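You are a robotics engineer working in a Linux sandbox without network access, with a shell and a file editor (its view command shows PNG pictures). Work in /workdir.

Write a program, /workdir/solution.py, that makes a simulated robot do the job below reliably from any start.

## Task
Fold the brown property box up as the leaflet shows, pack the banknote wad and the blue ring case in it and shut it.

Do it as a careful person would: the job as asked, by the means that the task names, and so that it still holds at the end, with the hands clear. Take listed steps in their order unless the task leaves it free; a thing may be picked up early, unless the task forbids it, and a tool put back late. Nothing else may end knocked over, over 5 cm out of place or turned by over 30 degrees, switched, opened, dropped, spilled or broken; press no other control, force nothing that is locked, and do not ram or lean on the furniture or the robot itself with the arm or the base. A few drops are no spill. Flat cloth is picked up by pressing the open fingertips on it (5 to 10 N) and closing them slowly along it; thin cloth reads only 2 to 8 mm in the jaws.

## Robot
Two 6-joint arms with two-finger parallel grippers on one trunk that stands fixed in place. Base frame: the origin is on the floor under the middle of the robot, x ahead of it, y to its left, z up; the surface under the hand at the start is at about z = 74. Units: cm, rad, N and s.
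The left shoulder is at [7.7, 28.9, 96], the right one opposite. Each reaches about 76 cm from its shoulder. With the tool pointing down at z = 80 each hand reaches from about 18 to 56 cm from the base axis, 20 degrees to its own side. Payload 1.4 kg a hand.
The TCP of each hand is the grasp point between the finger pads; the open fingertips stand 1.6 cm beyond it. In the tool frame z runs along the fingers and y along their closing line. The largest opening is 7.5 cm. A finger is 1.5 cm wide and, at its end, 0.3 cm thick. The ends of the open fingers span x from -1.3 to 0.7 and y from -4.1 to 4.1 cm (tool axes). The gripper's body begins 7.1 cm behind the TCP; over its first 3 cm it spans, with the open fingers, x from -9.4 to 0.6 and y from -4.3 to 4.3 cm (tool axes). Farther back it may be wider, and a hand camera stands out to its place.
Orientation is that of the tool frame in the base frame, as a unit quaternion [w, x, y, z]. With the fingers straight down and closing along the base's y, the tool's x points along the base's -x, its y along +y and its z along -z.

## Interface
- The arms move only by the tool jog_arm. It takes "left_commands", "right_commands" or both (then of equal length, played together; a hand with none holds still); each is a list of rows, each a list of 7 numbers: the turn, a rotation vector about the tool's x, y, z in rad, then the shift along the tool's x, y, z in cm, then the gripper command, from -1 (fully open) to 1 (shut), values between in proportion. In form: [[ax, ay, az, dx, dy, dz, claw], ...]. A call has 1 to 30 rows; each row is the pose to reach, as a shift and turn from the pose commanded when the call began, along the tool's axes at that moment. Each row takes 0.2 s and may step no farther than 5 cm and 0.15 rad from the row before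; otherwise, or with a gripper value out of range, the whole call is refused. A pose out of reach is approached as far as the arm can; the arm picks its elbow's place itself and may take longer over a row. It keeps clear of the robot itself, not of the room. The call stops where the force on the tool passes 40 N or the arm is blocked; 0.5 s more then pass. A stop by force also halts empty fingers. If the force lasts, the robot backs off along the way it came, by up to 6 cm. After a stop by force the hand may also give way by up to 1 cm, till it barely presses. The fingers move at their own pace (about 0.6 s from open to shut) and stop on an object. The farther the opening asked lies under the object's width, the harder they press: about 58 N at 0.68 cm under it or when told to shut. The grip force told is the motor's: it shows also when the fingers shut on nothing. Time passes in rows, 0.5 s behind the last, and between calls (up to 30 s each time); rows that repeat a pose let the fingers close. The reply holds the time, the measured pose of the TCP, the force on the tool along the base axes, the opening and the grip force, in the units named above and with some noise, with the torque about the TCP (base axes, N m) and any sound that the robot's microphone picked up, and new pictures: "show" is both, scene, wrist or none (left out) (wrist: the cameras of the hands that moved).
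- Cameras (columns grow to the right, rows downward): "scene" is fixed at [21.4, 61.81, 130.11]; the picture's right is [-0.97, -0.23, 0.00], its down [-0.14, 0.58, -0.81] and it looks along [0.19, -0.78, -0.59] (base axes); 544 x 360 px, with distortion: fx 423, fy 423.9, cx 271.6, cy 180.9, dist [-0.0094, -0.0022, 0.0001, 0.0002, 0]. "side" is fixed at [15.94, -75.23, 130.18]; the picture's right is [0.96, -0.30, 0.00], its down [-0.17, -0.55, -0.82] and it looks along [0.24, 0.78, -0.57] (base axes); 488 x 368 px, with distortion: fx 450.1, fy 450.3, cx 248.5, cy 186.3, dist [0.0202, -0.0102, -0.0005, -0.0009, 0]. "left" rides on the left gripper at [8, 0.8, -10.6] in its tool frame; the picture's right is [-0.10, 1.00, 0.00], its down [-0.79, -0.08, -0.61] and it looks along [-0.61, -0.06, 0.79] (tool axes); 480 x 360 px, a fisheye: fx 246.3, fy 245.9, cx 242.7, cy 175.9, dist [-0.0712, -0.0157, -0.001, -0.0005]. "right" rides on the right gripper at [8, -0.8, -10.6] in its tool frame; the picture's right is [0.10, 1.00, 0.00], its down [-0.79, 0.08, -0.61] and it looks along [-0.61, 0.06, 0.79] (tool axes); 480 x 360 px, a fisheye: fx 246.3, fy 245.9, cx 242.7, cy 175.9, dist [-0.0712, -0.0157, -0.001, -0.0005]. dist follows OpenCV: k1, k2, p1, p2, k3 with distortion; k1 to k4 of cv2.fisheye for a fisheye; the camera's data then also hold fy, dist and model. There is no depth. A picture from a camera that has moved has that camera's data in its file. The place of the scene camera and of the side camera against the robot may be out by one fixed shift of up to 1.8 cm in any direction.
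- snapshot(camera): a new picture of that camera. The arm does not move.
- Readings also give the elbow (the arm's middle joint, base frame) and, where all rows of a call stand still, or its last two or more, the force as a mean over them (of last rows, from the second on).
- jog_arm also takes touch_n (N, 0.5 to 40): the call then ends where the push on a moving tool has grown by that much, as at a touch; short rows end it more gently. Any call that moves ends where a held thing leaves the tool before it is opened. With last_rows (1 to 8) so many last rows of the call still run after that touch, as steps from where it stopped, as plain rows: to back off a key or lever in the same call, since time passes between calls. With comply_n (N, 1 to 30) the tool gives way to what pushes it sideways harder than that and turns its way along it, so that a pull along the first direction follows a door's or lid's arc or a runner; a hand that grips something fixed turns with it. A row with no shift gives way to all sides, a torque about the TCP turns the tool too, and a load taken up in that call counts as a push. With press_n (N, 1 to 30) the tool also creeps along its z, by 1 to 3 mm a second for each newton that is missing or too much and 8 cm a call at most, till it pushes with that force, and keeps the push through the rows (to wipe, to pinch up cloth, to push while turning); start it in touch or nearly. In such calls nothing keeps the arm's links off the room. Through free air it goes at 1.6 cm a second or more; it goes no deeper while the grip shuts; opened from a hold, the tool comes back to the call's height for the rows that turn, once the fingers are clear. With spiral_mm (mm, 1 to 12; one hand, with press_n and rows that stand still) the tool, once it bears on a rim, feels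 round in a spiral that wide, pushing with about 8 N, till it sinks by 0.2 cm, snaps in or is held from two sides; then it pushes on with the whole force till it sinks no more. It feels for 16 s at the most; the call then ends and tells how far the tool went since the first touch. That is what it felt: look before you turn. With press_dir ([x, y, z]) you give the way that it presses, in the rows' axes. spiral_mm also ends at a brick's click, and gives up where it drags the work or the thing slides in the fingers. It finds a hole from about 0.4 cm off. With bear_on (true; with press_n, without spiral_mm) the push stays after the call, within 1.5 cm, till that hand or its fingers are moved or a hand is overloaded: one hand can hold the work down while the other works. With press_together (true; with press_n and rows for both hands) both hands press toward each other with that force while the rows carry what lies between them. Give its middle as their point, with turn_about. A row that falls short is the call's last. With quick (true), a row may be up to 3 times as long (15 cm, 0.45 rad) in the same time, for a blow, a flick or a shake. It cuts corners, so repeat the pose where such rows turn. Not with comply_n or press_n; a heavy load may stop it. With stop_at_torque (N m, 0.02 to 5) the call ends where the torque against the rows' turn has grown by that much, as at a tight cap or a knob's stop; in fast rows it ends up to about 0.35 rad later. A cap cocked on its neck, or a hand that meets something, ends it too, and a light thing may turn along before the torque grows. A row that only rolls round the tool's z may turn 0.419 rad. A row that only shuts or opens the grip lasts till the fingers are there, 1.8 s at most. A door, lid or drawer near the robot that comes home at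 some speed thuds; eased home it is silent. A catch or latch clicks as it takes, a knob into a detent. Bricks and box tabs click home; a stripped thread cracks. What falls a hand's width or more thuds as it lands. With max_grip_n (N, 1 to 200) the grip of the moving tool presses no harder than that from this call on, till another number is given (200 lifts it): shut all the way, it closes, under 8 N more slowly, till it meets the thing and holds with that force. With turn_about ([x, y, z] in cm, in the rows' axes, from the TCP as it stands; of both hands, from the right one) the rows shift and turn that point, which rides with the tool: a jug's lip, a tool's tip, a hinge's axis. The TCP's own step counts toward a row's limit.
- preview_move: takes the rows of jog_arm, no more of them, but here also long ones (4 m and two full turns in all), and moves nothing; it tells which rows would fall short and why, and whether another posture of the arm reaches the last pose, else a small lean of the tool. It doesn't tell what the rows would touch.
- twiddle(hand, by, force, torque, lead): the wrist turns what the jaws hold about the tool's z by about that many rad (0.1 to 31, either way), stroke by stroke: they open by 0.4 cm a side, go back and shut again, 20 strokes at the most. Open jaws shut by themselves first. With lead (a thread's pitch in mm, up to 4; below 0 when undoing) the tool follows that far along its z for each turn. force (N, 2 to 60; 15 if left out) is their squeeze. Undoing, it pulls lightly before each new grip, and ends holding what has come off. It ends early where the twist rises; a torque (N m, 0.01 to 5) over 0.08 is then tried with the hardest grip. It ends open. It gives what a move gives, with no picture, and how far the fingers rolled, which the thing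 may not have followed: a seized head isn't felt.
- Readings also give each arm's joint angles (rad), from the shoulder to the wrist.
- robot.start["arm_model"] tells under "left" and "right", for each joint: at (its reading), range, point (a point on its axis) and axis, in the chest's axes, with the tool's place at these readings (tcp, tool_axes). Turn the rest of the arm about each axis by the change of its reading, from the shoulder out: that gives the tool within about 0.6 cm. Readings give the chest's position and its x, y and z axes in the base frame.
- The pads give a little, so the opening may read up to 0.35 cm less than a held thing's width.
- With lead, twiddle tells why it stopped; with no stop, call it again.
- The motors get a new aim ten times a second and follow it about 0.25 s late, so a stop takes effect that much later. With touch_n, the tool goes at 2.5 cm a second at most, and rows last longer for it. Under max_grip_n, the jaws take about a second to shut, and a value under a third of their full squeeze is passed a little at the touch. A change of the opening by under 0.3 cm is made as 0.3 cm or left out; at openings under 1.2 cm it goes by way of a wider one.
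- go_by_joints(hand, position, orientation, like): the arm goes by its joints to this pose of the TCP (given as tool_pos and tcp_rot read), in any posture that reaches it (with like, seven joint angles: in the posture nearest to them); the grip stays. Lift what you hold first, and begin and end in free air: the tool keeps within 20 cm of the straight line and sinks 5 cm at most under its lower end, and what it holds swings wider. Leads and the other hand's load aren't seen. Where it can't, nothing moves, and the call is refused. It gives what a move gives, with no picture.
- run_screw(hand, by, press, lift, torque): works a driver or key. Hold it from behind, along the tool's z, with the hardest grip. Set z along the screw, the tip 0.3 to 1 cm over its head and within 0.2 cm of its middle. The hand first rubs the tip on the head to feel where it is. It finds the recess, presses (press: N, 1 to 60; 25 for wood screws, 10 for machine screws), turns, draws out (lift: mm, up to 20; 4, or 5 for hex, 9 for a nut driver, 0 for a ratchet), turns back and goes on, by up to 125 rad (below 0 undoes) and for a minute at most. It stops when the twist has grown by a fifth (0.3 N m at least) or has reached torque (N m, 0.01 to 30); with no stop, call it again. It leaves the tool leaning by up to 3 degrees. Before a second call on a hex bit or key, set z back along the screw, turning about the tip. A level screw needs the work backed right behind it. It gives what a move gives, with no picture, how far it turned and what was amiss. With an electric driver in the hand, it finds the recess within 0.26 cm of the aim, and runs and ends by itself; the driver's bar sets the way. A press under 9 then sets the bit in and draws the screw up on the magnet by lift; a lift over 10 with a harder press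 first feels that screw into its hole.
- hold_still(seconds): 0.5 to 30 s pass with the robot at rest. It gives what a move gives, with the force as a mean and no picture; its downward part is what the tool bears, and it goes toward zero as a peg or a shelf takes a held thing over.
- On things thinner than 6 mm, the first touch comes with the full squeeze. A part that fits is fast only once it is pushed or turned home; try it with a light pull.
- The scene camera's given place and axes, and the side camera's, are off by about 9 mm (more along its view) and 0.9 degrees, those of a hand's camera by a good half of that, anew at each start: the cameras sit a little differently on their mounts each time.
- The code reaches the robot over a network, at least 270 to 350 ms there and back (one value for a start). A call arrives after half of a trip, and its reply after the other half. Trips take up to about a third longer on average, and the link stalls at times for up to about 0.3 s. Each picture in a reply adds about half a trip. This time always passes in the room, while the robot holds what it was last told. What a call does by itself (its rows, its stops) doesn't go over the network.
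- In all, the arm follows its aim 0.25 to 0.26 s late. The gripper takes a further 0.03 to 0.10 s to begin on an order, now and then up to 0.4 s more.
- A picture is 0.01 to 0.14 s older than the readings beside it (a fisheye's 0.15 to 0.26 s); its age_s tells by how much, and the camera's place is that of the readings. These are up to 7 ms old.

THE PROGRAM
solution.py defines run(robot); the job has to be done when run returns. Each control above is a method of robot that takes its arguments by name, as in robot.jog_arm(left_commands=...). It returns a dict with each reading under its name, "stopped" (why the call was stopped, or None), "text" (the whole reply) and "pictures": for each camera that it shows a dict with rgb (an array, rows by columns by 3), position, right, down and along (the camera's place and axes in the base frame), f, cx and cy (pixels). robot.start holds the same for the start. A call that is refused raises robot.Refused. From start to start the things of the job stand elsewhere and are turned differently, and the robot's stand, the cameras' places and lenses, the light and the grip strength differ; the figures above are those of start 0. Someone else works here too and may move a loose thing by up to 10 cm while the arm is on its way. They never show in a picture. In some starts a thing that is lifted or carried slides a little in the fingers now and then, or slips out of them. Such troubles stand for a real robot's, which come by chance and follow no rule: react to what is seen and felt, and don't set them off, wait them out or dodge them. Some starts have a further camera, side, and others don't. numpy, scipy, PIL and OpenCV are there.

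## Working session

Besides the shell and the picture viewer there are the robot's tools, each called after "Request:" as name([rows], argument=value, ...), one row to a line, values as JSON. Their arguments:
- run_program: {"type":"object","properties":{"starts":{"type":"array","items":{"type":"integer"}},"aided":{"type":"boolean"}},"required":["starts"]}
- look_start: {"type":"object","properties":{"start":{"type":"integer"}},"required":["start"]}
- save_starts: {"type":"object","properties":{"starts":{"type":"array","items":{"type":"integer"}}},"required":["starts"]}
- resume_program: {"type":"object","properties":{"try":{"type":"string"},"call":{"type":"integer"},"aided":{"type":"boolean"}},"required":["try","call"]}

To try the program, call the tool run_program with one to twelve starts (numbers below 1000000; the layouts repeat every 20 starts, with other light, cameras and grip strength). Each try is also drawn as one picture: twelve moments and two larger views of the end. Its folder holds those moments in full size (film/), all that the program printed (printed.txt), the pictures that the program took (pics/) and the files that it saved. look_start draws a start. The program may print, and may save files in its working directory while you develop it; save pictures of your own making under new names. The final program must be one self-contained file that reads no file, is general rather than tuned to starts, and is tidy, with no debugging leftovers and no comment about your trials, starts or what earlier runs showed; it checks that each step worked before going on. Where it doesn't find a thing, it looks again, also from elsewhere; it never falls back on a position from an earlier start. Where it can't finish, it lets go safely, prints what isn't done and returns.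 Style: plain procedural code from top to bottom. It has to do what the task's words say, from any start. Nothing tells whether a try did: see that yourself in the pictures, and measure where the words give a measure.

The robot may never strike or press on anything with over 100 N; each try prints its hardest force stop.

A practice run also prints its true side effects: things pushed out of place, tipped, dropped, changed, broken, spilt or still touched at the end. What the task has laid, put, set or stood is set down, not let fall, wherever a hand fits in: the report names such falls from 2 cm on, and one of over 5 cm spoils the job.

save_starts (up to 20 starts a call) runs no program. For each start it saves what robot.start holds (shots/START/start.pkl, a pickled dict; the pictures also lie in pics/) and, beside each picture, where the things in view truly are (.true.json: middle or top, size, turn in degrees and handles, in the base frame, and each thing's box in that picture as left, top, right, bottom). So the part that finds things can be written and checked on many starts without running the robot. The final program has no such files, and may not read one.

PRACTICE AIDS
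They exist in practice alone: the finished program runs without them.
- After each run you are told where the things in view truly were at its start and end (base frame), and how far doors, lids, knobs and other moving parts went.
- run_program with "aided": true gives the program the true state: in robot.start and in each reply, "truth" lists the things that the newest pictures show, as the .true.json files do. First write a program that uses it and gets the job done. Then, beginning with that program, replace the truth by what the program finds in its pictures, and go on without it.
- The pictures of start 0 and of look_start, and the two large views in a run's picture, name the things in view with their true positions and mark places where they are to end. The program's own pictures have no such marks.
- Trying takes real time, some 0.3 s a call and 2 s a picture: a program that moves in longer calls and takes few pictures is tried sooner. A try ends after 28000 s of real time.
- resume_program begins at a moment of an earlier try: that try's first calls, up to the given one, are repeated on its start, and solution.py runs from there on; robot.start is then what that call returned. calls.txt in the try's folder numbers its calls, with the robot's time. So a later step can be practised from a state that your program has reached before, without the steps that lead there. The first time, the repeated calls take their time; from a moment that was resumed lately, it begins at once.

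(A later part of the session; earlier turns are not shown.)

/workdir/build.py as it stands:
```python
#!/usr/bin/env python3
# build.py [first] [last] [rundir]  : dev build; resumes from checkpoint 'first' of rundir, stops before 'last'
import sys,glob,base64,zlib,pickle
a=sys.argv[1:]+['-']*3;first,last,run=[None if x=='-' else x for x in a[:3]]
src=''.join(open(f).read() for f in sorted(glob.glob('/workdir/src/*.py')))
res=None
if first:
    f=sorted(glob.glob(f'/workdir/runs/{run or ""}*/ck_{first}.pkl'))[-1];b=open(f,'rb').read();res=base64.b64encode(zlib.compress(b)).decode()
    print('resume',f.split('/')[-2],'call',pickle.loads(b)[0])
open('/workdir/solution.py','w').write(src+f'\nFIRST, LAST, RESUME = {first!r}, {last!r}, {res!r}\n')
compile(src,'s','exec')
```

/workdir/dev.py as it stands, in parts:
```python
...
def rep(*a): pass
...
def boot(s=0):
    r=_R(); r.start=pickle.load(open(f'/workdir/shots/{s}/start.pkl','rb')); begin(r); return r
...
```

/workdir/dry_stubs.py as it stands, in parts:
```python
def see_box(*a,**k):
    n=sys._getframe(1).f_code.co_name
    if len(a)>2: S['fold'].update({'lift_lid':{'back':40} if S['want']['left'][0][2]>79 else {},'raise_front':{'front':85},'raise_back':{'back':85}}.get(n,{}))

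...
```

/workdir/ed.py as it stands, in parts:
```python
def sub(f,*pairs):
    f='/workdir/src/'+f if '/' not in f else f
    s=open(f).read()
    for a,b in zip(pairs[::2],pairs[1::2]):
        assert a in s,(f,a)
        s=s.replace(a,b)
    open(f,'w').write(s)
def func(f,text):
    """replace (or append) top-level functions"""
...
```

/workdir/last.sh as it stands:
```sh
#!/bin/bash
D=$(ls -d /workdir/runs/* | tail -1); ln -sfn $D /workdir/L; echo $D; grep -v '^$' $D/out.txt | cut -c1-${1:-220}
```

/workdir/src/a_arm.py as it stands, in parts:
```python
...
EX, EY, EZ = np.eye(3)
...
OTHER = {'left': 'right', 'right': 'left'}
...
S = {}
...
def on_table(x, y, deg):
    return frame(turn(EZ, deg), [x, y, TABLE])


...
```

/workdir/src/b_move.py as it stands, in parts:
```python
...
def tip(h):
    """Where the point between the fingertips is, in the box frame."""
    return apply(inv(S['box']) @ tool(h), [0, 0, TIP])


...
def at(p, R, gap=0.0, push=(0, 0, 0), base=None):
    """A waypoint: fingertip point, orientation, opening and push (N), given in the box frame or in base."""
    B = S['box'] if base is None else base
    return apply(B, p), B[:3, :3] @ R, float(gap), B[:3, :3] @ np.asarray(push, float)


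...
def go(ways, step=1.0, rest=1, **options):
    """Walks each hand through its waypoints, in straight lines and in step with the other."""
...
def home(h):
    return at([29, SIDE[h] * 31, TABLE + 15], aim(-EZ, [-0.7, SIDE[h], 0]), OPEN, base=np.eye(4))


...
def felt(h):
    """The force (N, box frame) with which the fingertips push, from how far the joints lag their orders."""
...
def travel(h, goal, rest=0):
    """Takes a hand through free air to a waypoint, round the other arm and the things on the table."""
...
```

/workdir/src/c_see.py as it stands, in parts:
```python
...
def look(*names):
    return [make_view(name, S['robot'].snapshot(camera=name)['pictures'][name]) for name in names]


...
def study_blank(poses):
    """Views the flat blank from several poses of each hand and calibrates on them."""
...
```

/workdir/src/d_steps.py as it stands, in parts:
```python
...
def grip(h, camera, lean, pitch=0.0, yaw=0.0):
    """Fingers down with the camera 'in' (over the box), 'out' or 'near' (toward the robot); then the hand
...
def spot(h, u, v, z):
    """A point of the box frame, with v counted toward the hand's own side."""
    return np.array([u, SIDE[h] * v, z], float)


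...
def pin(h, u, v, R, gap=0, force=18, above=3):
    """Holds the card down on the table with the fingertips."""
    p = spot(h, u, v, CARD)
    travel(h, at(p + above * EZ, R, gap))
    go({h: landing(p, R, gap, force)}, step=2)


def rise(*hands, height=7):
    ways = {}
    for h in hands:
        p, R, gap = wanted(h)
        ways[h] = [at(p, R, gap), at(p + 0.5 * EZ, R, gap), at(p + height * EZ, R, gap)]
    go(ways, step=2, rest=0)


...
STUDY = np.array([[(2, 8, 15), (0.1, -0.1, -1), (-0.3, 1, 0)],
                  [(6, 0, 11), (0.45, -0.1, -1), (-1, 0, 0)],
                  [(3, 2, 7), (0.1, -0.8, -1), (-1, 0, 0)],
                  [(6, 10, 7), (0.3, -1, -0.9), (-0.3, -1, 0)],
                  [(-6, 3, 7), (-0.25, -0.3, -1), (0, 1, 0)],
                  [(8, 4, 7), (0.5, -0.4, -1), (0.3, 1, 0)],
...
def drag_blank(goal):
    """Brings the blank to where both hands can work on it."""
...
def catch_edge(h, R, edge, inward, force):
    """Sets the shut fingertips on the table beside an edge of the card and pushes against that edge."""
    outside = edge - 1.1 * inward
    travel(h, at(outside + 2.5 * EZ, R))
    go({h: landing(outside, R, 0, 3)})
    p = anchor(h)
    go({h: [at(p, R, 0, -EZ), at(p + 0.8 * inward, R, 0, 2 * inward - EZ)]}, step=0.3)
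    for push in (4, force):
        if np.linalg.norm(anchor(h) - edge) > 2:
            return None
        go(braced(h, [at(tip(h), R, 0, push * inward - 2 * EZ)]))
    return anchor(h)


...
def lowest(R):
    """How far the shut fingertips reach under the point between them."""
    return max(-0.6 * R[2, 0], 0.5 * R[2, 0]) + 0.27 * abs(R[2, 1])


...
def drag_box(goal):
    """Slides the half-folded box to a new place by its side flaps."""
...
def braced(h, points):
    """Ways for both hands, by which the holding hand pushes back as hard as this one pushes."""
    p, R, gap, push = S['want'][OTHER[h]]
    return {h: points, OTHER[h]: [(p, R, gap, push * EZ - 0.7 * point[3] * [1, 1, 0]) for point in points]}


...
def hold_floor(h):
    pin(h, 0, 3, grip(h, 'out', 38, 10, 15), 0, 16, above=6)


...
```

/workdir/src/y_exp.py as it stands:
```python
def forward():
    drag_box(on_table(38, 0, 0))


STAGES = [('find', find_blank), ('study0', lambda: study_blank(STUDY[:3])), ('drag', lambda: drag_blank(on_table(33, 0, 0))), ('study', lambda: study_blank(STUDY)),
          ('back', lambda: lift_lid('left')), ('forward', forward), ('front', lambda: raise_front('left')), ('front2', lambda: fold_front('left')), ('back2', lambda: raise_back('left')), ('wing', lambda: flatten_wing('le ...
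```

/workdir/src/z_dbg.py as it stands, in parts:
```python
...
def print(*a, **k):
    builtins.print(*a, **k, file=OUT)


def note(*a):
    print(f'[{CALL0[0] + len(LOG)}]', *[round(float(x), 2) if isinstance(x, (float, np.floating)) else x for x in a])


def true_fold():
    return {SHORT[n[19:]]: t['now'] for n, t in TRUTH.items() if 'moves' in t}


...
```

```bash
cd /workdir && ./last.sh; sed -n 60,330p src/c_see.py
```

```text
/workdir/runs/036_start13
[157] == before front2
[163] f [-9.47  4.    0.94] err [-0.28 -0.21 -0.07] box [38.5, 0.7, 74.1] y0 t0 back=34.8 front=18.3
[164] f [-8.99  4.    1.91] err [-0.36 -0.11 -0.07] front=30
[165] f [-8.29  4.    2.75] err [-0.36 -0.06 -0.01] front=42.1
[166] f [-7.36  4.    3.46] err [-0.64 -0.05 -0.1 ] front=52.5
[167] f [-5.09  4.    3.61] err [-3.09  0.49 -1.69] box [38.9, 0.6, 74.1] y-3 t0 front=32.7
[168] f [-3.54  4.    3.37] err [-2.45  1.6  -2.13] box [40.6, 0.4, 74.1] y-12 t0 back=33.9 front=23.8
[169] f [-2.24  4.    2.5 ] err [-3.77  1.7  -2.31] box [40.8, 0.3, 74.1] y-12 t0 front=10.7
[170] f [-1.6   4.    1.57] err [-4.42  1.67 -1.49] 
[171] >> ['stopped in row 2 (left hand): the force on the tool passed its limit at 46 N (the readings are from after the stop); the commanded pose is now the measured one']
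play:311 < go:329 < follow:1012 < fold_front:956 < <lambda>:1123 Failed('a move was cut short')
[171] cpu 0.34
    """The rim of the flat blank, where bare table lies beside it."""
    outlines = [panel[3] for panel in PANELS.values()]
    points, ways = (np.vstack(part) for part in zip(*map(rim, outlines)))
    free = [all(cv2.pointPolygonTest(o[:, :2].astype(np.float32), (u, v), False) < 0 for o in outlines)
            for u, v, _ in points + 0.5 * np.cross(EZ, ways)]
    return points[free] + CARD / 2 * EZ, ways[free]


BLANK_RIM = blank_rim()


# ---------------------------------------------------------------- pictures

def given_pose(picture):
    axes = np.array([picture['right'], picture['down'], picture['along']]).T
    return frame(Rotation.from_matrix(axes).as_matrix(), picture['position'])


def camera_pose(view, error=None, slip=None):
    name = view['name']
    slip = nudge((slip or S['slip'])[name])
    if name not in HANDS:
        return view['given'] @ slip
    return true_pose(name, view['joints'][name], error) @ S['mount'][name] @ slip


def project(view, T, P):
    """Pixels of the points P in a camera at T; far off the picture for points it cannot see."""
    x, y, z = np.moveaxis((np.asarray(P, float) - T[:3, 3]) @ T[:3, :3], -1, 0)
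    k = view['dist']
    r = np.hypot(x, y) + 1e-12
    angle = np.arctan2(r, z)
    if view['fisheye']:
        t2 = np.minimum(angle, 1.25) ** 2
        d = angle * (1 + t2 * (k[0] + t2 * (k[1] + t2 * (k[2] + t2 * k[3]))))
    else:
        d = np.tan(np.minimum(angle, 1.4))
        r2 = np.minimum(d * d, 1.0)
        d = d * (1 + r2 * (k[0] + r2 * (k[1] + r2 * k[4])))
    return np.stack([d * x / r, d * y / r], -1) * view['focal'] + view['centre']


def sample(image, pixels, order=1):
    return map_coordinates(image, [pixels[..., 1], pixels[..., 0]], order=order)


def make_view(name, picture):
    """A picture with its lens, the robot's posture, and its hue where it shows card or wood."""
    rgb = cv2.GaussianBlur(np.asarray(picture['rgb'], np.float32), (0, 0), 0.7)
    red, green, blue = np.moveaxis(rgb, -1, 0)
    warm = (red - blue > 25) & (red - blue > 0.2 * red)
    return dict(name=name, given=given_pose(picture), fisheye=picture.get('model') == 'fisheye',
                dist=np.r_[picture.get('dist', []), np.zeros(5)], centre=np.array([picture['cx'], picture['cy']]),
                focal=np.array([picture['f'], picture.get('fy', picture['f'])]),
                joints={h: joints(h) for h in HANDS}, gaps={h: gap_of(h) for h in HANDS}, rgb=rgb,
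                hue=(green - blue) / (np.abs(red - blue) + 3), warm=cv2.erode(warm.astype(np.uint8), np.ones((3, 3))))


def look(*names):
    return [make_view(name, S['robot'].snapshot(camera=name)['pictures'][name]) for name in names]


def fixed_cameras():
    return [name for name in S['slip'] if name not in HANDS]


def unhidden(view):
    """1 where neither hand nor arm can be in the picture."""
    T = camera_pose(view)
    mask = np.ones(view['hue'].shape, np.uint8)
    for h in HANDS:
        pose, points = true_pose(h, view['joints'][h]), apply(stand(h, S['error'][h]), chain(h, view['joints'][h])[2])
        pieces = [apply(pose, piece) for piece in hand_pieces(h, view['gaps'][h])]
        if h == view['name']:
            pieces = pieces[:-2]
        else:
            ball = corners(*[(-3.2, 3.2)] * 3)
            pieces += [np.vstack([a + ball, b + ball]) for a, b in zip(points[1:4], points[2:5])]
            pieces.append(apply(pose, corners((-1, 8), (-1, 1), (-15, -12))))
        for piece in pieces:
            pixels = project(view, T, piece)
            if ((piece - T[:3, 3]) @ T[:3, 2]).min() > 0.5:
                cv2.fillConvexPoly(mask, cv2.convexHull(pixels.round().astype(np.int32)), 0)
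    return cv2.erode(mask, np.ones((7, 7)))


def plan_view(view, image, origin, size, pitch, z=TABLE):
    """The image laid on a level plane; rows run along y, columns along x."""
    x, y = np.meshgrid(origin[0] + pitch * np.arange(size[0]), origin[1] + pitch * np.arange(size[1]))
    pixels = project(view, camera_pose(view), np.stack([x, y, np.full(x.shape, z)], -1))
    return cv2.remap(image.astype(np.float32), pixels.astype(np.float32), None, cv2.INTER_LINEAR)


# ---------------------------------------------------------------- the flat blank, which also calibrates the arms

AREA = ((0.0, -70.0), (200, 280), 0.5)  # origin, size and pitch of the map on which things are sought


def card_map(view):
    """On the table's plane: up to 1 where the picture shows card, down to -1 where it shows wood."""
    valid = plan_view(view, view['warm'] * unhidden(view), *AREA) > 0.99
    hue = plan_view(view, view['hue'], *AREA)
    valid &= hue > 0.25
    if valid.sum() < 500:
        return np.zeros_like(hue)
    return (np.clip((hue - np.percentile(hue[valid], 45) - 0.07) / 0.05, -1, 1) * valid).astype(np.float32)


def match_blank(card, angles, near=None):
    """The place (x, y, degrees) at which the blank's shape fits the map best, and how well (up to 1)."""
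    (x0, y0), _, pitch = AREA
    best = (-np.inf, None)
    for angle in angles:
        shape = np.zeros((121, 121), np.uint8)
        for panel in PANELS.values():
            cv2.fillPoly(shape, [((panel[3] @ turn(EZ, angle).T)[:, :2] / pitch + 60).round().astype(np.int32)], 1)
        ring = cv2.dilate(shape, cv2.getStructuringElement(cv2.MORPH_ELLIPSE, (15, 15))) - shape
        score = cv2.filter2D(card, -1, (shape / shape.sum() - ring / ring.sum()) / 2, borderType=cv2.BORDER_CONSTANT)
        y, x = np.indices(score.shape) * pitch + np.array([y0, x0])[:, None, None]
        if near is not None:
            score[np.hypot(x - near[0], y - near[1]) > 7] = -np.inf
        k = np.unravel_index(score.argmax(), score.shape)
        if score[k] > best[0]:
            best = (score[k], np.array([x[k], y[k], angle]))
    return best


def rim_edges(view, T, usable, span):
    """For the rim's points: the nearby step from card to wood, the normal in the picture, whether one is found."""
    points, ways = BLANK_RIM
    pixels = project(view, T, points)
    along = unit(project(view, T, points + 0.01 * ways) - pixels)
    normals = np.c_[along[:, 1], -along[:, 0]]
    steps = np.arange(-span - 2, span + 2.1, 0.5)
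    lines = pixels[:, None] + steps[None, :, None] * normals[:, None]
    hue = sample(view['hue'], lines)
    drop = (hue[:, :-4] - hue[:, 4:]) * sample(usable, lines, 0)[:, 2:-2]
    i, k = np.arange(len(points)), drop[:, 1:-1].argmax(1) + 1
    before, peak, after = drop[i, k - 1], drop[i, k], drop[i, k + 1]
    found = (peak > 0.03) & (before > 0) & (after > 0) & (hue[i, k + 4] > 0.25)
    shift = steps[k + 2] + 0.25 * np.clip((after - before) / (2 * peak - before - after + 1e-9), -1, 1)
    return pixels + shift[:, None] * normals, normals, found


def fit_blank(view, T, spans):
    """The camera's pose in the blank's frame, with its weights, or None where the rim is not seen well."""
    usable = cv2.erode(view['warm'], np.ones((3, 3))) * unhidden(view)
    for span in spans:
        edges, normals, found = rim_edges(view, T, usable, span)
        if found.sum() < 60:
            return None

        def misfit(x):
            off = ((project(view, T @ nudge(x), BLANK_RIM[0][found]) - edges[found]) * normals[found]).sum(1)
            return np.r_[off, 0.1 * x]
        fit = least_squares(misfit, np.zeros(6), loss='cauchy', f_scale=span / 5, max_nfev=20)
        T = T @ nudge(fit.x)
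    close = np.abs(fit.fun[:-6]) < 1.0
    if close.sum() < 60 or close.mean() < 0.7:
        return None
    spread = 1.5 * np.linalg.inv(fit.jac.T @ fit.jac) + np.diag([0.1] * 3 + [0.05] * 3) ** 2
    return T, np.linalg.cholesky(np.linalg.inv(spread)).T


def note_fingertips(view):
    """Finds the open fingertips, dark against the brightest background that the hand's camera has had."""
    h = view['name']
    bright = S['bright'][h] = np.maximum(S['bright'].get(h, 0), view['rgb'][..., 0])
    S['tips'][h] = []
    for s in (1, -1):
        point = np.array([0.6, s * 3.9, 1.52])
        x, y = project(view, S['mount'][h], point).round().astype(int)
        patch = cv2.resize(bright[y - 28:y + 28, x - 28:x + 28], None, fx=4, fy=4, interpolation=cv2.INTER_LINEAR)
        dark, light = np.percentile(patch, [2, 70])
        count, labels = cv2.connectedComponents((patch < (dark + light) / 2).astype(np.uint8))
        rows, columns = np.nonzero(labels == np.bincount(labels[-1], minlength=2)[1:].argmax() + 1)
        if count > 1 and dark < 0.65 * light and rows.min() > 8 and np.ptp(columns[rows < rows.min() + 20]) < 48:
            apex = np.array([columns[rows < rows.min() + 6].mean(), rows.min()])
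            S['tips'][h].append((point, (apex + 0.5) / 4 - 0.5 + [x - 28, y - 28]))


def calibrate():
    """Fits the arms' errors, the cameras' mounts and the blank's places to all the views of the flat blank."""
    names = list(S['slip'])
    lens = {view['name']: view for view in S['views']}
    spread = np.concatenate([[0.5, 0.6, 0.7, 2.5, 2.5, 2.5, 0.5, 0.5, 0.3, 1, 1, 0.5]] * 2
                            + [[0.35] * 6 if name in HANDS else [0.7] * 3 + [1.2] * 3 for name in names])

    def unpack(x):
        errors, slips, places = np.split(x, [24, len(spread)])
        return dict(zip(HANDS, errors.reshape(2, 12))), dict(zip(names, slips.reshape(-1, 6))), list(places.reshape(-1, 3))

    def misfit(x):
        error, slip, places = unpack(x)
        parts = [0.7 * x[:len(spread)] / spread]
        for view in S['views']:
            D = inv(on_table(*places[view['place']]) @ view['fit']) @ camera_pose(view, error, slip)
            parts.append(view['weights'] @ np.r_[np.degrees(cv2.Rodrigues(D[:3, :3])[0][:, 0]), D[:3, 3]])
        for h in sorted(set(S['tips']) & set(lens)):
            parts += [(project(lens[h], S['mount'][h] @ nudge(slip[h]), point) - pixel) / 0.7 for point, pixel in S['tips'][h]]
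        return np.concatenate(parts)
    x = np.concatenate([S['error'][h] for h in HANDS] + [S['slip'][name] for name in names] + S['places'])
    fit = least_squares(misfit, x, loss='soft_l1', f_scale=2, max_nfev=20, ftol=1e-3)
    postures = {h: posture(h, S['want'][h], joints(h))[0] for h in HANDS}
    S['error'], S['slip'], S['places'] = unpack(fit.x)
    S['box'] = on_table(*S['places'][-1])
    for h in HANDS:
        S['want'][h] = waypoint(true_pose(h, postures[h]), S['want'][h][2])
    note('calibrate', len(S['views']), np.sqrt(np.mean(fit.fun ** 2)), S['places'][-1], 'tips', fit.fun[-8:] * .7, '\n', S['error']['left'], S['slip']['left'], '\n', S['error']['right'], S['slip']['right'])


def add_view(view, rough=False):
    """Fits the flat blank in a view and keeps the result for calibrate()."""
    place = S['places'][-1]
    scale = 1.0 if view['name'] in HANDS else 0.5
    if view['name'] in HANDS and view['gaps'][view['name']] > OPEN - 0.1:
        note_fingertips(view)
    if rough:
        place = match_blank(card_map(view), place[2] + np.arange(-9, 10, 3), place)[1]
    fit = fit_blank(view, inv(on_table(*place)) @ camera_pose(view), np.maximum(3, scale * np.array([24, 16, 10, 6, 4, 3])))
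    if fit:
        kept = {key: value for key, value in view.items() if key not in ('rgb', 'hue', 'warm')}
        S['views'].append(dict(kept, fit=fit[0], weights=fit[1], place=len(S['places']) - 1))
    return bool(fit)


def find_blank():
    """Looks over the table from several places until the blank is found. Gives the views."""
    views = [make_view(name, picture) for name, picture in S['now']['pictures'].items()]
    for x, y, lean in [(30, 20, 0.1), (36, 26, 0.3), (26, 14, 0.0)]:
        swing({h: [at([x, SIDE[h] * y, TABLE + 21], aim([lean, -0.1 * SIDE[h], -1], [-0.7, SIDE[h], 0]), OPEN, base=np.eye(4))]
               for h in HANDS}, rest=2)
        views += look(*S['slip'])
        cards = np.array([card_map(view) for view in views])
        score, place = match_blank(cards.sum(0) / np.maximum((cards != 0).sum(0), 1).astype(np.float32), range(-180, 180, 5))
        note('blank', score, place)
        S['places'], S['views'] = [place], []
        if score > 0.3 and sum([add_view(view, rough=True) for view in views]) >= 2:
            calibrate()
            return views
    raise Failed('the flat box was not found')


def study_blank(poses):
    """Views the flat blank from several poses of each hand and calibrates on them."""
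    for h in HANDS:
        mirror = np.array([1, SIDE[h], 1])
        base = frame(p=S['box'][:3, 3])
        swing({OTHER[h]: [home(OTHER[h])]})
        for p, z, x in poses:
            point = at(p * mirror, aim(z * mirror, x * mirror), OPEN, base=base)
            if reaches(h, point):
                swing({h: [point]}, rest=2)
                seen = add_view(look(h)[0])
                note('study', h, p, seen)
    calibrate()


def obstacles():
    """Points on the box as it stands."""
    poses = panel_poses(S['fold'])
    return np.vstack([apply(S['box'] @ poses[name], np.vstack([outline, rim(outline, 1.5)[0], outline.mean(0)]))
                      for name, (_, _, _, outline) in PANELS.items()])
```

View /workdir/runs/036_start13/film.png

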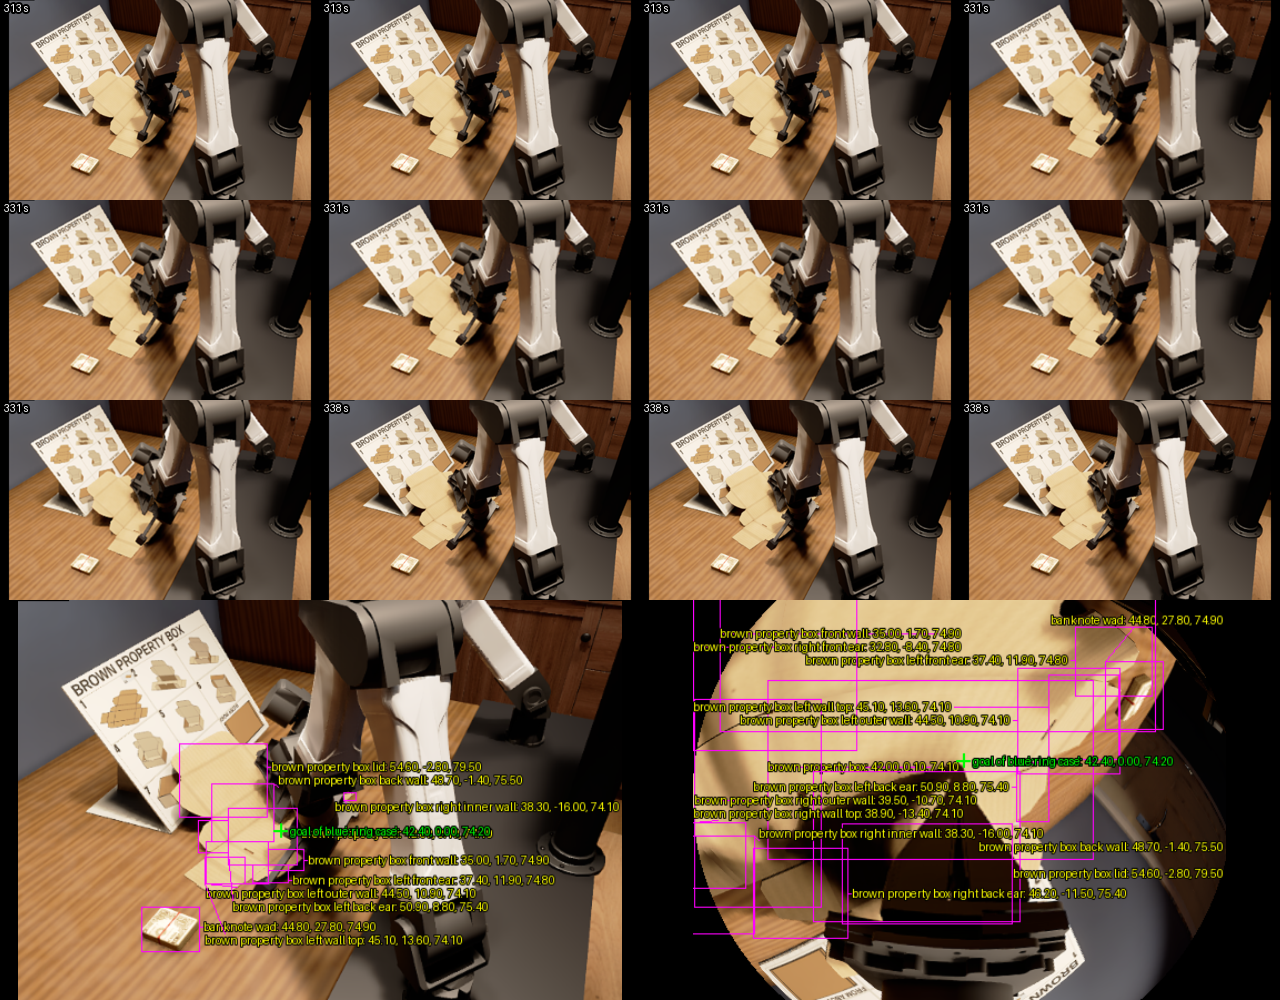

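```bash
cd /workdir && cat tr.py dry.py dry_stubs.py dev.py ed.py; python3 tr.py 036 160 171 l; python3 tr.py 036 160 171 r; grep -n "f \[" runs/035*/out.txt | head -14 | cut -c1-200
```

```text
# tr.py run from to : per call tips in the true box frame, and folds
import sys
from dev import *
import glob
run=sorted(glob.glob(f'/workdir/runs/{sys.argv[1]}*'))[-1]
L=pickle.load(open(run+'/log.pkl','rb'))
cks=sorted((pickle.load(open(f,'rb')) for f in glob.glob(run+'/ck_*.pkl')),key=lambda c:c[0])
c0=cks[0][0];a,b=int(sys.argv[2]),int(sys.argv[3]);hs=[h for h in HANDS if len(sys.argv)<5 or h[0] in sys.argv[4]]
S.update([c for c in cks if c[0]<=a][-1][1]);old={}
for i,e in enumerate(L):
    n=c0+i+1
    if 'S' in e: S.update(pickle.loads(e['S']))
    if a<=n<=b and e['call']!='snapshot':
        S['now']=e;T={t['name']:t for t in e.get('truth') or []}
        f={''.join(w[0] for w in k[19:].split()).upper():t['now'] for k,t in T.items() if 'moves' in t}
        bx=T.get('brown property box',{})
        print(n,*[f"{h[0]} {tip(h)} g{gap_of(h)} F{np.array(e[h+'_force'])}" for h in hs],bx.get('centre'),bx.get('yaw'),bx.get('tilt'),{k:v for k,v in f.items() if abs(v-old.get(k,0))>.5})
        old.update(f)
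#!/usr/bin/env python3
# kinematic dry run of the built solution.py (resumed builds only); optional x y yaw of the box
import sys,collections
G={'__name__':'sol'};exec(compile(open('/workdir/solution.py').read(),'solution.py','exec'),G);np=G['np'];S=G['S']
import builtins
worst={}
def play(paths,**k):
    plans={h:G['commands'](h,p) for h,p in paths.items()}
    q={h:G['joints'](h) for h in G['HANDS']}
    f=sys._getframe(1);tr=[]
    while f.f_code.co_name!='run':
        if f.f_code.co_name not in('go','swing','<lambda>'): tr.append(f'{f.f_code.co_name}:{f.f_lineno}')
        f=f.f_back
    things=G['obstacles']()
    for row in zip(*paths.values()):
        for h,pt in zip(paths,row):
            q[h],room=G['posture'](h,pt,q[h]);o=G['OTHER'][h]
            c=np.r_[room*10,G['clearances'](h,q[h],pt[2],[G['apply'](G['true_pose'](o,q[o]),G['hand_points'](o,S['want'][o][2])),things[np.linalg.norm(things-pt[0],axis=1)>5]],G['balls'](o,q[o]))]
            key=(h[0],'<'.join(tr[:2]));worst[key]=np.minimum(worst.get(key,c),c)
    for h in paths:
        S['want'][h]=paths[h][-1];S['cmd'][h]=plans[h][-1][0];S['way'][h]=np.zeros(6);S['torque'][h]=np.zeros(6)
        j=np.zeros(7);j[G['LIVE']]=q[h];S['now'][h+'_joint angles']=j;S['now'][h+'_finger_gap']=paths[h][-1][2]
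G['play']=play;G['look']=lambda *a:[];G['note']=G['rep']=lambda *a:None
G['true_fold']=lambda:collections.defaultdict(lambda:90.)
def ck(name):
    if len(sys.argv)>3 and not worst: S['box']=G['on_table'](*map(float,sys.argv[1:4]))
G['checkpoint']=ck
exec(open('/workdir/dry_stubs.py').read(),G)
class R: start={};Refused=KeyError
import os;os.chdir('/tmp');G['run'](R)
for k,c in worst.items():
    if c[0]<1 or c[1]<1.2 or c[2]<2 or c[3]<-0.7 or c[4]<1 or c[5]<0.5: builtins.print(k,'room*10,arm,slab,table,hand,box',c)
builtins.print(G['OUT'].getvalue()[-700:],'dry done')

def see_box(*a,**k):
    n=sys._getframe(1).f_code.co_name
    if len(a)>2: S['fold'].update({'lift_lid':{'back':40} if S['want']['left'][0][2]>79 else {},'raise_front':{'front':85},'raise_back':{'back':85}}.get(n,{}))

def pry(h, R, edge, crease, force, angle):
    inward = unit(crease - edge); catch_edge(h, R, edge, inward, force); go({h: [at(edge + inward + 3.5 * EZ, R), at(edge - 2 * inward + 2.5 * EZ, R)]})

def expect(*a): pass
# offline helpers: from dev import *
import glob as _g, pickle, json, sys
exec(''.join(open(f).read() for f in sorted(_g.glob('/workdir/src/[a-y]*.py'))))
np.set_printoptions(precision=2, suppress=True, linewidth=220)
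def note(*a): print(*a)
def rep(*a): pass
class _R: pass
def boot(s=0):
    r=_R(); r.start=pickle.load(open(f'/workdir/shots/{s}/start.pkl','rb')); begin(r); return r
def margins(h,pt,opt=None,near=0):
    """joint room and clearances (arm, slab, table, hand, box)"""
    q,room=posture(h,pt); opt=opt or home(OTHER[h]);o=posture(OTHER[h],opt)[0];ob=obstacles()
    return np.r_[room,clearances(h,q,pt[2],[apply(tcp(opt),hand_points(OTHER[h],opt[2])),ob[(np.linalg.norm(ob-pt[0],axis=1)>near)&(ob[:,2]>TABLE+.5)|(np.arange(len(ob))==np.linalg.norm(ob-pt[0],axis=1).argmax())]],balls(OTHER[h],o))]
def draw(pts,fold,name=None,sc=9):
    """three orthographic views in the box frame"""
    Bi=inv(S['box']);po=panel_poses({**{k:0 for k in PANELS},**fold});ims=[]
    for a,b in ((-EY,EZ),(EX,EZ),(-EY,EX)):
        im=np.full((36*sc,52*sc,3),255,np.uint8);oy=32*sc if b is EZ else 19*sc
        px=lambda P:np.c_[26*sc+sc*P@a,oy-sc*P@b].round().astype(np.int32)
        for k,p in PANELS.items(): cv2.polylines(im,[px(apply(po[k],p[3]))],True,(0,110,170),1,cv2.LINE_AA)
        for h,pt in pts.items():
            col=(200,0,0) if h=='left' else (0,130,0)
            for pc in hand_pieces(h,pt[2]): cv2.polylines(im,[cv2.convexHull(px(apply(Bi@tcp(pt),pc)))],True,col,1,cv2.LINE_AA)
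            for x in np.c_[balls(h,posture(h,pt)[0])][9:13]: cv2.circle(im,tuple(map(int,px(apply(Bi,x[None,:3]))[0])),int(x[3]*sc),col,1,cv2.LINE_AA)
        if a is EX: cv2.polylines(im,[cv2.convexHull(px(apply(Bi,corners((0,16.7),(0,),(79.8,86.1)))))],True,(0,0,0),1)
        ims.append(im)
    o=np.hstack(ims)
    if name: cv2.imwrite(name,o)
    return o
def load_run(run):
    """the pictures of a dev run as (view, state, truth, file)"""
    L=pickle.load(open(run+'/log.pkl','rb'));fs=sorted(f for f in _g.glob(run+'/pics/*.png') if '/000_' not in f);out=[]
    es=[(e,n) for e in L for n in sorted(e['pics'])]
    for (e,n),f in zip(es,fs[len(fs)-len(es):]):
        assert f.endswith(n+'.png'),(f,n)
        st=pickle.loads(e['S']);S.update(st);c=json.load(open(f[:-3]+'json'));c['rgb']=cv2.imread(f)[...,::-1]
        out.append((make_view(n,c),st,{t['name']:t for t in e.get('truth') or []},f))
    return out
def true_place(T):
    b=T['brown property box'];c=np.array(b['centre'][:2]);a=b['yaw']+90
    l,r=T.get('brown property box left outer wall'),T.get('brown property box right outer wall')
    if l and r: d=np.array(l['pivot'])-r['pivot'];a=np.clip(np.degrees(np.arctan2(-d[0],d[1])),a-.5,a+.5)
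    return np.r_[c,a]
def sub(f,*pairs):
    f='/workdir/src/'+f if '/' not in f else f
    s=open(f).read()
    for a,b in zip(pairs[::2],pairs[1::2]):
        assert a in s,(f,a)
        s=s.replace(a,b)
    open(f,'w').write(s)
def func(f,text):
    """replace (or append) top-level functions"""
    import re
    f='/workdir/src/'+f if '/' not in f else f
    s=open(f).read()
    for blk in re.split(r'\n(?=def )','\n'+text.strip())[1:]:
        name=re.match(r'def (\w+)',blk)[1]
        m=re.search(r'^def '+name+r'\(.*?(?=^[^\s)]|\Z)',s,re.S|re.M)
        s=s[:m.start()]+blk.rstrip()+'\n\n\n'+s[m.end():] if m else s.rstrip()+'\n\n\n'+blk.rstrip()+'\n\n\n'
    open(f,'w').write(s)
160 l [-11.87   2.34   2.51] g0.0 F[ 2.4 -1.7 -1.7] [38.5, 0.7, 74.1] -90.0 0 {'BW': 34.8, 'FW': 18.6}
161 l [-11.36   3.94   2.06] g0.0 F[ 2.7 -1.3 -1. ] [38.5, 0.7, 74.1] -90.0 0 {}
162 l [-10.87   4.12   0.42] g0.0 F[-2.5  1.7  1.7] [38.5, 0.7, 74.1] -90.0 0 {}
163 l [-9.58  3.87  0.91] g0.0 F[-5.   2.1  2.5] [38.5, 0.7, 74.1] -90.0 0 {}
164 l [-9.14  3.95  1.9 ] g0.0 F[-1.6  0.  -3.2] [38.5, 0.7, 74.1] -90.0 0 {'FW': 30.0}
165 l [-8.42  3.99  2.82] g0.0 F[-3.7 -0.6 -4.4] [38.5, 0.7, 74.1] -90.0 0 {'FW': 42.1}
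166 l [-7.72  4.    3.45] g0.0 F[-5.1  0.4 -0.9] [38.5, 0.7, 74.1] -90.0 0 {'FW': 52.5}
167 l [-8.05  4.45  2.  ] g0.0 F[-8.9  2.6  8. ] [38.9, 0.6, 74.1] -93.0 0 {'FW': 32.7}
168 l [-5.78  5.72  1.28] g0.0 F[-14.3   5.1   5. ] [40.6, 0.4, 74.1] -102.0 0 {'FW': 23.8}
169 l [-5.86  5.85  0.18] g0.0 F[-16.5   6.7   9.2] [40.8, 0.3, 74.1] -102.0 0 {'FW': 10.7}
170 l [-5.91  5.85  0.04] g0.0 F[-20.1  12.3  23.5] [40.8, 0.3, 74.1] -102.0 0 {}
171 l [-6.39  5.7   0.18] g0.0 F[0.2 0.  1.2] [42.0, 0.1, 74.5] -103.0 5 {'FW': 18.1}
160 r [2.39 0.18 0.62] g0.0 F[-3.4 -4.5 25.8] [38.5, 0.7, 74.1] -90.0 0 {'BW': 34.8, 'FW': 18.6}
161 r [2.31 0.15 0.57] g0.0 F[-1.1 -4.4 24.7] [38.5, 0.7, 74.1] -90.0 0 {}
162 r [2.31 0.15 0.57] g0.0 F[-3.8 -3.8 25.6] [38.5, 0.7, 74.1] -90.0 0 {}
163 r [2.31 0.15 0.57] g0.0 F[-3.7 -3.6 25.5] [38.5, 0.7, 74.1] -90.0 0 {}
164 r [2.31 0.15 0.57] g0.0 F[-3.3 -2.8 24.9] [38.5, 0.7, 74.1] -90.0 0 {'FW': 30.0}
165 r [2.31 0.15 0.57] g0.0 F[-2.6 -4.1 25.1] [38.5, 0.7, 74.1] -90.0 0 {'FW': 42.1}
166 r [2.31 0.15 0.57] g0.0 F[-3.3 -3.8 25.5] [38.5, 0.7, 74.1] -90.0 0 {'FW': 52.5}
167 r [ 2.69 -0.01  0.55] g0.0 F[-1.6 -3.9 24. ] [38.9, 0.6, 74.1] -93.0 0 {'FW': 32.7}
168 r [ 3.94 -0.66  0.51] g0.0 F[-0.6 -5.5 24.2] [40.6, 0.4, 74.1] -102.0 0 {'FW': 23.8}
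169 r [ 4.05 -0.79  0.47] g0.0 F[-0.3 -5.2 23.6] [40.8, 0.3, 74.1] -102.0 0 {'FW': 10.7}
170 r [ 4.1  -0.78  0.49] g0.0 F[-1.8 -4.9 23.7] [40.8, 0.3, 74.1] -102.0 0 {}
171 r [ 5.23 -0.07  1.68] g0.0 F[ 2.3 -0.7 -0.3] [42.0, 0.1, 74.5] -103.0 5 {'FW': 18.1}
2:[163] f [-9.47  4.    0.94] err [-0.33 -0.03 -0.21] F [-0.34  1.43  2.91] box [38.4, 0.7, 74.1] y0 t0 back=34.8 front=18.4
3:[164] f [-9.12  4.    1.7 ] err [-0.35 -0.02 -0.17] F [0.07 1.83 3.25] front=27.9
4:[165] f [-8.64  4.    2.39] err [-0.27  0.07 -0.04] F [1.58 0.55 0.56] front=38.8
5:[166] f [-8.05  4.    2.98] err [-0.61  0.14 -0.36] F [1.6  1.7  2.77] front=43.2
6:[167] f [-7.36  4.    3.46] err [-0.58  0.17 -0.2 ] F [3.38 0.48 1.14] front=54.8
7:[168] f [-6.19  4.    3.66] err [0.83 0.08 0.27] F [-0.97  2.64  5.57] front=86.9
8:[169] f [-4.86  4.    3.9 ] err [-0.16  0.06  0.01] F [0.3  1.63 4.11] front=93.1
9:[170] f [-3.53  4.    3.66] err [ 0.79 -0.55  0.9 ] F [-0.79  2.29  4.25] front=117
10:[171] f [-2.35  4.    2.99] err [ 1.31 -0.52  1.36] F [-1.2   1.22  1.68] front=56.8
11:[172] f [-1.75  4.    2.35] err [ 0.11 -0.14  0.18] F [-1.76  1.57  2.51] 
12:[173] f [-1.48  4.    1.95] err [-0.05  0.03  0.05] F [-1.    0.84  2.17] 
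31:[211] f [ 8.4  12.09  2.  ] err [ 0.11  0.06 -0.12] F [ 0.21 -0.32 -0.18] back=101 LW=20
32:[212] f [ 6.75 12.02  2.  ] err [0.48 0.05 0.08] F [-0.07 -0.61 -0.52] LW=35.8
33:[213] f [ 5.3  11.26  2.  ] err [ 0.34  0.27 -0.11] F [ 0.5  -1.84 -1.54] LBE=2 LW=52
```

```bash
cd /workdir
cp -r src old/src_ctx3
python3 - <<'E'
from ed import *
func('d_steps.py','''
def scoop(h, force=4, first=-3):
    o = OTHER[h]
    edge, inward = spot(h, 15.7, 12, 0), spot(h, 0, -1, 0)
    p = catch_edge(h, grip(h, 'near', first, 20), edge, inward, force)
    rep(f'caught {p - edge} {felt(h)}')
    for lean, z, push in ((first, 0.5, force), (8, 1.2, force), (20, 2, force), (40, 2.2, force), (62, 2.2, force / 2)):
        go({h: [at(p + z * EZ, grip(h, 'near', lean, 20), 0, push * inward + 0.5 * EZ)]}, step=0.4)
        rep(f'{lean} {tip(h) - p} {felt(h)}')
    go({h: [at(p + 2.2 * EZ + 3 * inward, grip(h, 'near', 66, 20))]})
    rep(f'under {tip(h) - p} {felt(h)}')
''')
open('src/y_exp.py','w').write('''def test():
    h, o = 'left', 'right'
    see_box()
    travel(h, home(h))
    pin(o, 15.3, 10, grip(o, 'out', 35, 10), 3, 16)
    for force in (4, 4, 3, 3, 5, 5):
        see_box()
        scoop(h, force)
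        look('scene', h)
        go({h: [at(spot(h, 15.7, 10, 0.7), grip(h, 'near', 60, 20)), at(spot(h, 15.7, 14, 0.7), grip(h, 'near', 60, 20)), at(spot(h, 15.7, 14, 3), grip(h, 'near', 50, 20))]})


STAGES = [('find', find_blank), ('study0', lambda: study_blank(STUDY[:3])), ('drag', lambda: drag_blank(on_table(33, 0, 0))), ('study', lambda: study_blank(STUDY)),
          ('back', test), ('pack', None)]
''')
sub('d_steps.py','for push in (4, force):','for push in (3, force):')
E
./build.py back pack 017 && ./dry.py; python3 -c "
from dev import *
boot(0);print(S['arm']['left']['range'])"
```

```text
resume 017_start13 call 60
 dry done
[[-2.58  3.02]
 [-1.54  2.06]
 [ 0.03  3.05]
 [-1.54  1.54]
 [ 0.03  3.11]
 [-2.06  2.06]]
```

Request:
resume_program(try="017_start13", call=60, aided=true)

```text
start 13: the program ran to its end; ended at 299 s after 87 calls; force stops 0; side effects: property box right dust is still touched; picture: runs/037_start13/film.png
truly, at the start (base frame, cm): brown property box middle [31.1, -2.1, 74.1], turned -105.0 degrees; banknote wad middle [44.8, 27.8, 74.9], turned 92.0 degrees; brown property box inside top [31.5, -2.2, 74.2], turned -105.0 degrees; blue ring case middle [43.9, -28.7, 75.2], turned 85.0 degrees; brown property box right back ear middle [35.4, -14.0, 74.1], turned to 0.0 degrees (shut 90.0, open 0.0); brown property box right lid wing middle [42.9, -15.1, 74.1], turned to 0.0 degrees (shut 90.0, open 0.0); brown property box right inner wall middle [26.9, -18.0, 74.1], turned to -0.0 degrees (shut 90.0, open 0.0); brown property box right wall top middle [27.6, -15.5, 74.1], turned to -0.0 degrees (shut 90.0, open 0.0); brown property box right outer wall middle [28.3, -12.8, 74.1], turned to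 -0.0 degrees (shut 90.0, open 0.0); brown property box left front ear middle [26.8, 9.8, 74.1], turned to -0.0 degrees (shut 90.0, open 0.0); brown property box left outer wall middle [33.9, 8.7, 74.1], turned to -0.0 degrees (shut 90.0, open 0.0); brown property box left wall top middle [34.6, 11.3, 74.1], turned to -0.0 degrees (shut 90.0, open 0.0); brown property box back wall middle [38.2, -3.9, 74.1], turned to -0.0 degrees (shut 90.0, open 0.0); brown property box lid middle [45.2, -5.8, 74.1], turned to -0.0 degrees (shut 90.0, open 0.0); brown property box front wall middle [24.0, -0.2, 74.1], turned to 0.0 degrees (shut 90.0, open 0.0); brown property box left inner wall middle [35.3, 13.9, 74.1], turned to -0.0 degrees (shut 90.0, open 0.0)
truly, at the end (base frame, cm): brown property box middle [33.3, 1.0, 74.1], turned -93.0 degrees; banknote wad middle [44.8, 27.8, 74.9], turned 92.0 degrees; brown property box inside top [33.7, 1.0, 74.2], turned -93.0 degrees; blue ring case middle [43.9, -28.7, 75.2], turned 85.0 degrees; brown property box right lid wing middle [47.4, -9.4, 74.1], turned to -0.0 degrees (shut 90.0, open 0.0); brown property box left lid wing middle [48.5, 9.6, 74.7], turned to 20.8 degrees (shut 90.0, open 0.0); brown property box right back ear middle [39.8, -9.8, 74.1], turned to 1.2 degrees (shut 90.0, open 0.0); brown property box left back ear middle [41.0, 11.0, 74.1], turned to 0.1 degrees (shut 90.0, open 0.0); brown property box lid middle [47.8, 0.2, 74.1], turned to 0.0 degrees (shut 90.0, open 0.0); brown property box tuck flap middle [54.7, -0.2, 74.1], turned to -0.0 degrees (shut 90.0, open 0.0); brown property box back wall middle [40.6, 0.6, 74.1], turned to -0.0 degrees (shut 90.0, open 0.0); brown property box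 left inner wall middle [34.2, 17.5, 74.1], turned to -0.1 degrees (shut 90.0, open 0.0); brown property box left wall top middle [34.0, 14.8, 74.1], turned to -0.0 degrees (shut 90.0, open 0.0); brown property box right outer wall middle [32.6, -10.1, 74.1], turned to 0.9 degrees (shut 90.0, open 0.0); brown property box left outer wall middle [33.9, 12.1, 74.1], turned to 0.0 degrees (shut 90.0, open 0.0); brown property box right wall top middle [32.5, -12.8, 74.2], turned to 0.2 degrees (shut 90.0, open 0.0)
truly, parts that move: brown property box right back ear turns from 90 (shut) to 0 (open) degrees: 0 at the start, 0 to 3.1 on the way, 1.2 at the end; brown property box right lid wing turns from 90 (shut) to 0 (open) degrees: 0 at the start, 0 to 2.6 on the way, -0 at the end; brown property box right inner wall turns from 90 (shut) to 0 (open) degrees: -0 at the start, -0 to -0 on the way, 0 at the end; brown property box right wall top turns from 90 (shut) to 0 (open) degrees: -0 at the start, -0 to 0.2 on the way, 0.2 at the end; brown property box right outer wall turns from 90 (shut) to 0 (open) degrees: -0 at the start, -0 to 2.8 on the way, 0.9 at the end; brown property box left front ear turns from 90 (shut) to 0 (open) degrees: -0 at the start, -0 to -0 on the way, -0 at the end; brown property box left outer wall turns from 90 (shut) to 0 (open) degrees: -0 at the start, -0 to 0.2 on the way, 0 at the end; brown property box left wall top turns from 90 (shut) to 0 (open) degrees: -0 at the start, -0 to 0.1 on the way, -0 at the end
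```

```bash
cd /workdir && ./last.sh 150
```

```text
/workdir/runs/037_start13
[60] == before back
[60] see box [33.1, 0.8, 74.1] y-3 t0 
[63] see 
[68] caught [-0.27  0.    0.14] [ 0.44 -4.25 -2.7 ] 
[69] -3 [0.06 0.06 0.26] [-0.22 -4.18  1.  ] LW=1.5
[70] 8 [ 0.14 -1.86  1.54] [ 0.29 -0.99 -0.2 ] LW=0
[71] 20 [ 0.05 -2.14  2.83] [-0.11  0.01  0.33] 
[72] 40 [-0.24 -1.6   3.36] [-0.14 -0.2   0.11] 
[73] 62 [-0.14 -0.54  2.76] [ 0.98 -0.71  0.68] 
[74] under [ 0.08 -2.97  2.41] [ 0.76 -0.64  0.07] 
[77] see 
[82] caught [-0.07  0.05  0.15] [-0.03 -4.07 -1.84] 
[83] -3 [0.05 0.04 0.27] [-0.25 -4.15  1.  ] LW=2
[84] 8 [-0.09 -0.22  1.09] [-0.32 -3.6   1.29] box [33.2, 0.8, 74.2] y-3 t1 LW=11.4 RBE=0.9
[85] 20 [ 0.01 -2.1   2.74] [-0.12 -0.14  0.52] box [33.2, 0.8, 74.1] y-3 t0 LW=0
[86] 40 [-0.28 -1.63  3.19] [ 0.15 -0.24  0.63] box [33.2, 0.9, 74.1] y-3 t0 
[87] 62 [-0.16 -0.59  2.66] [-0.23  0.12  0.6 ] 
[88] under [-0.09 -2.97  2.3 ] [ 0.55 -0.52  0.21] 
[91] see 
[96] caught [-0.09  0.12  0.08] [ 0.41 -3.07 -2.82] 
[97] -3 [ 0.06 -0.04  0.4 ] [ 0.5  -3.15 -0.33] LW=3.2
[98] 8 [-0.2  -0.87  1.29] [ 0.08 -1.38  0.5 ] LW=-0
[99] 20 [ 0.24 -1.69  2.68] [ 0.07 -0.22 -0.3 ] 
[100] 40 [-0.16 -1.26  2.94] [-0.15 -0.07  0.33] 
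[101] 62 [-0.04 -0.45  2.63] [-0.57  0.35  0.46] 
[102] under [ 0.07 -2.95  2.47] [ 0.53 -0.74 -0.22] 
[105] see 
[110] caught [-0.13  0.04  0.13] [ 0.86 -3.33 -3.49] 
[111] -3 [0.03 0.04 0.46] [ 0.16 -3.27  0.04] LW=4.3
[112] 8 [ 0.28 -1.76  1.63] [-0.04 -0.05  0.19] LW=0.5
[113] 20 [ 0.18 -1.66  2.67] [ 0.33 -0.25  0.15] 
[114] 40 [-0.01 -1.28  3.12] [ 0.46 -0.43 -0.19] 
[115] 62 [-0.01 -0.45  2.65] [0.04 0.06 0.78] 
[116] under [ 0.07 -3.    2.3 ] [ 0.28 -0.13  0.01] 
[119] see 
[124] caught [0.04 0.09 0.17] [ 0.45 -5.23 -2.78] 
[125] -3 [-0.06  0.06  0.24] [ 0.45 -5.33 -0.34] LW=2.7
[126] 8 [-0.05 -0.28  1.11] [ 0.18 -4.78  0.78] LW=14.1
[127] 20 [ 0.34 -1.47  2.87] [ 0.2  -2.89 -0.64] LW=49.8
[128] 40 [-0.03 -1.76  3.29] [-0.14 -1.09  0.2 ] box [33.2, 0.9, 74.4] y-3 t2 LW=53.4 RO=1.6 RW=1.4
[129] 62 [-0.24 -0.79  2.77] [-0.7   0.4   0.15] box [33.2, 0.9, 74.1] y-3 t0 LW=26.3 RW=-0
[130] under [-0.04 -3.06  2.37] [ 0.47 -0.33 -0.15] 
[133] see LW=18
[138] caught [-0.11  0.04  0.13] [ 0.61 -5.24 -3.01] 
[139] -3 [ 0.02 -0.1   0.51] [ 0.68 -5.18 -0.88] box [33.2, 1.0, 74.1] y-3 t0 LW=24.6
[140] 8 [ 0.05 -1.64  1.9 ] [ 1.8  -3.35 -2.27] box [33.3, 1.0, 74.1] y-3 t0 LW=51.4
[141] 20 [ 0.09 -2.29  2.74] [-0.19 -0.69  1.16] box [33.3, 1.0, 74.3] y-3 t2 LW=59.4 RW=1.4
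[142] 40 [-0.24 -1.81  3.21] [-0.3  -0.29  1.01] box [33.3, 1.0, 74.6] y-3 t3 LW=49.2 RBE=3.1 RO=2.8 RW=2.6
[143] 62 [-0.39 -0.73  2.76] [ 0.29 -0.23  0.53] box [33.3, 1.0, 74.1] y-3 t0 LW=29 RBE=1.2 RO=0.9 RW=-0
[144] under [-0.01 -2.97  2.45] [ 0.68 -0.66 -0.37] 
[147] after back LW=20.8
[147] == before pack
[147] cpu 2.45
```

```bash
cd /workdir && python3 - <<'E'
from ed import *
func('d_steps.py','''
def scoop(h, edge, inward, hand, force, leans):
    p = catch_edge(h, hand(leans[0]), edge, inward, force)
    go(braced(h, [at(p + (lowest(hand(a)) - lowest(hand(leans[0]))) * EZ, hand(a), 0, force * inward - 0.5 * EZ) for a in leans]))
    return p
''')
open('src/y_exp.py','w').write('''def trials(h, name, edge, inward, hand, cases):
    for force, first, last in cases:
        see_box()
        p = scoop(h, edge, inward, hand, force, (first, last / 2, last))
        t = lambda: [v for k, v in sorted(true_fold().items()) if k in name]
        a = t()
        b = tip(h) - p, felt(h)
        if last < 50: go(braced(h, [at(p + 0.8 * EZ, hand(last), 0, force * inward + EZ)]))
        note('T', name[0], force, first, last, p - edge, *b, a, t(), tip(h) - p)
        go(braced(h, [at(tip(h), hand(last)), at(edge - 2 * inward + 0.8 * EZ, hand(last)), at(edge - 2 * inward + 2.5 * EZ, hand(last))]))


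def test():
    h, o = 'left', 'right'
    see_box()
    drag_box(on_table(38, 0, 0))
    travel(h, home(h))
    pin(o, 14.5, 5, grip(o, 'out', 40, 10), 6, 16)
    cases = [(4, -3, 35), (4, 0, 35), (4, 4, 35), (3, 0, 35), (3, 2, 35)]
    trials(h, ['left wing'], spot(h, 15.7, 12, 0), spot(h, 0, -1, 0), lambda a: grip(h, 'near', a, 20), cases + [(4, 0, 62)])
    rise(o)
    hold_floor(o)
    trials(h, ['left inner', 'left top', 'left outer'], spot(h, 2.8, 18.85, 0), spot(h, 0, -1, 0), lambda a: grip(h, 'near', a, 10), cases + [(4, 0, 60)])
    rise(o)
    pin(o, 0.5, 0, grip(o, 'near', 42, 14), 0, 20)
    trials(h, ['front'], spot(h, -9.86, 2.3, 0), EX, lambda a: grip(h, 'out', 35 - a / 3, a), [(5, -3, 30), (5, 0, 30), (5, 3, 30), (7, 0, 30), (4, 0, 30)])


STAGES = [('find', find_blank), ('study0', lambda: study_blank(STUDY[:3])), ('drag', lambda: drag_blank(on_table(33, 0, 0))), ('study', lambda: study_blank(STUDY)),
          ('back', test), ('pack', None)]
''')
sub('z_dbg.py',"    note(s)\n","    if s.strip() != 'see': note(s)\n")
E
./build.py back pack 017 && ./dry.py
```

```text
resume 017_start13 call 60
('l', 'travel:425<catch_edge:837') room*10,arm,slab,table,hand,box [4.79 7.64 1.21 2.08 5.2  4.35]
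('l', 'scoop:1120<trials:1127') room*10,arm,slab,table,hand,box [ 4.53  6.91  0.35 -0.45  3.8   1.72]
('l', 'trials:1131<test:1149') room*10,arm,slab,table,hand,box [4.55 7.42 0.36 0.57 4.74 4.52]
('l', 'trials:1133<test:1149') room*10,arm,slab,table,hand,box [ 4.3   7.42 -0.8   0.43  4.74  4.52]
 dry done
```

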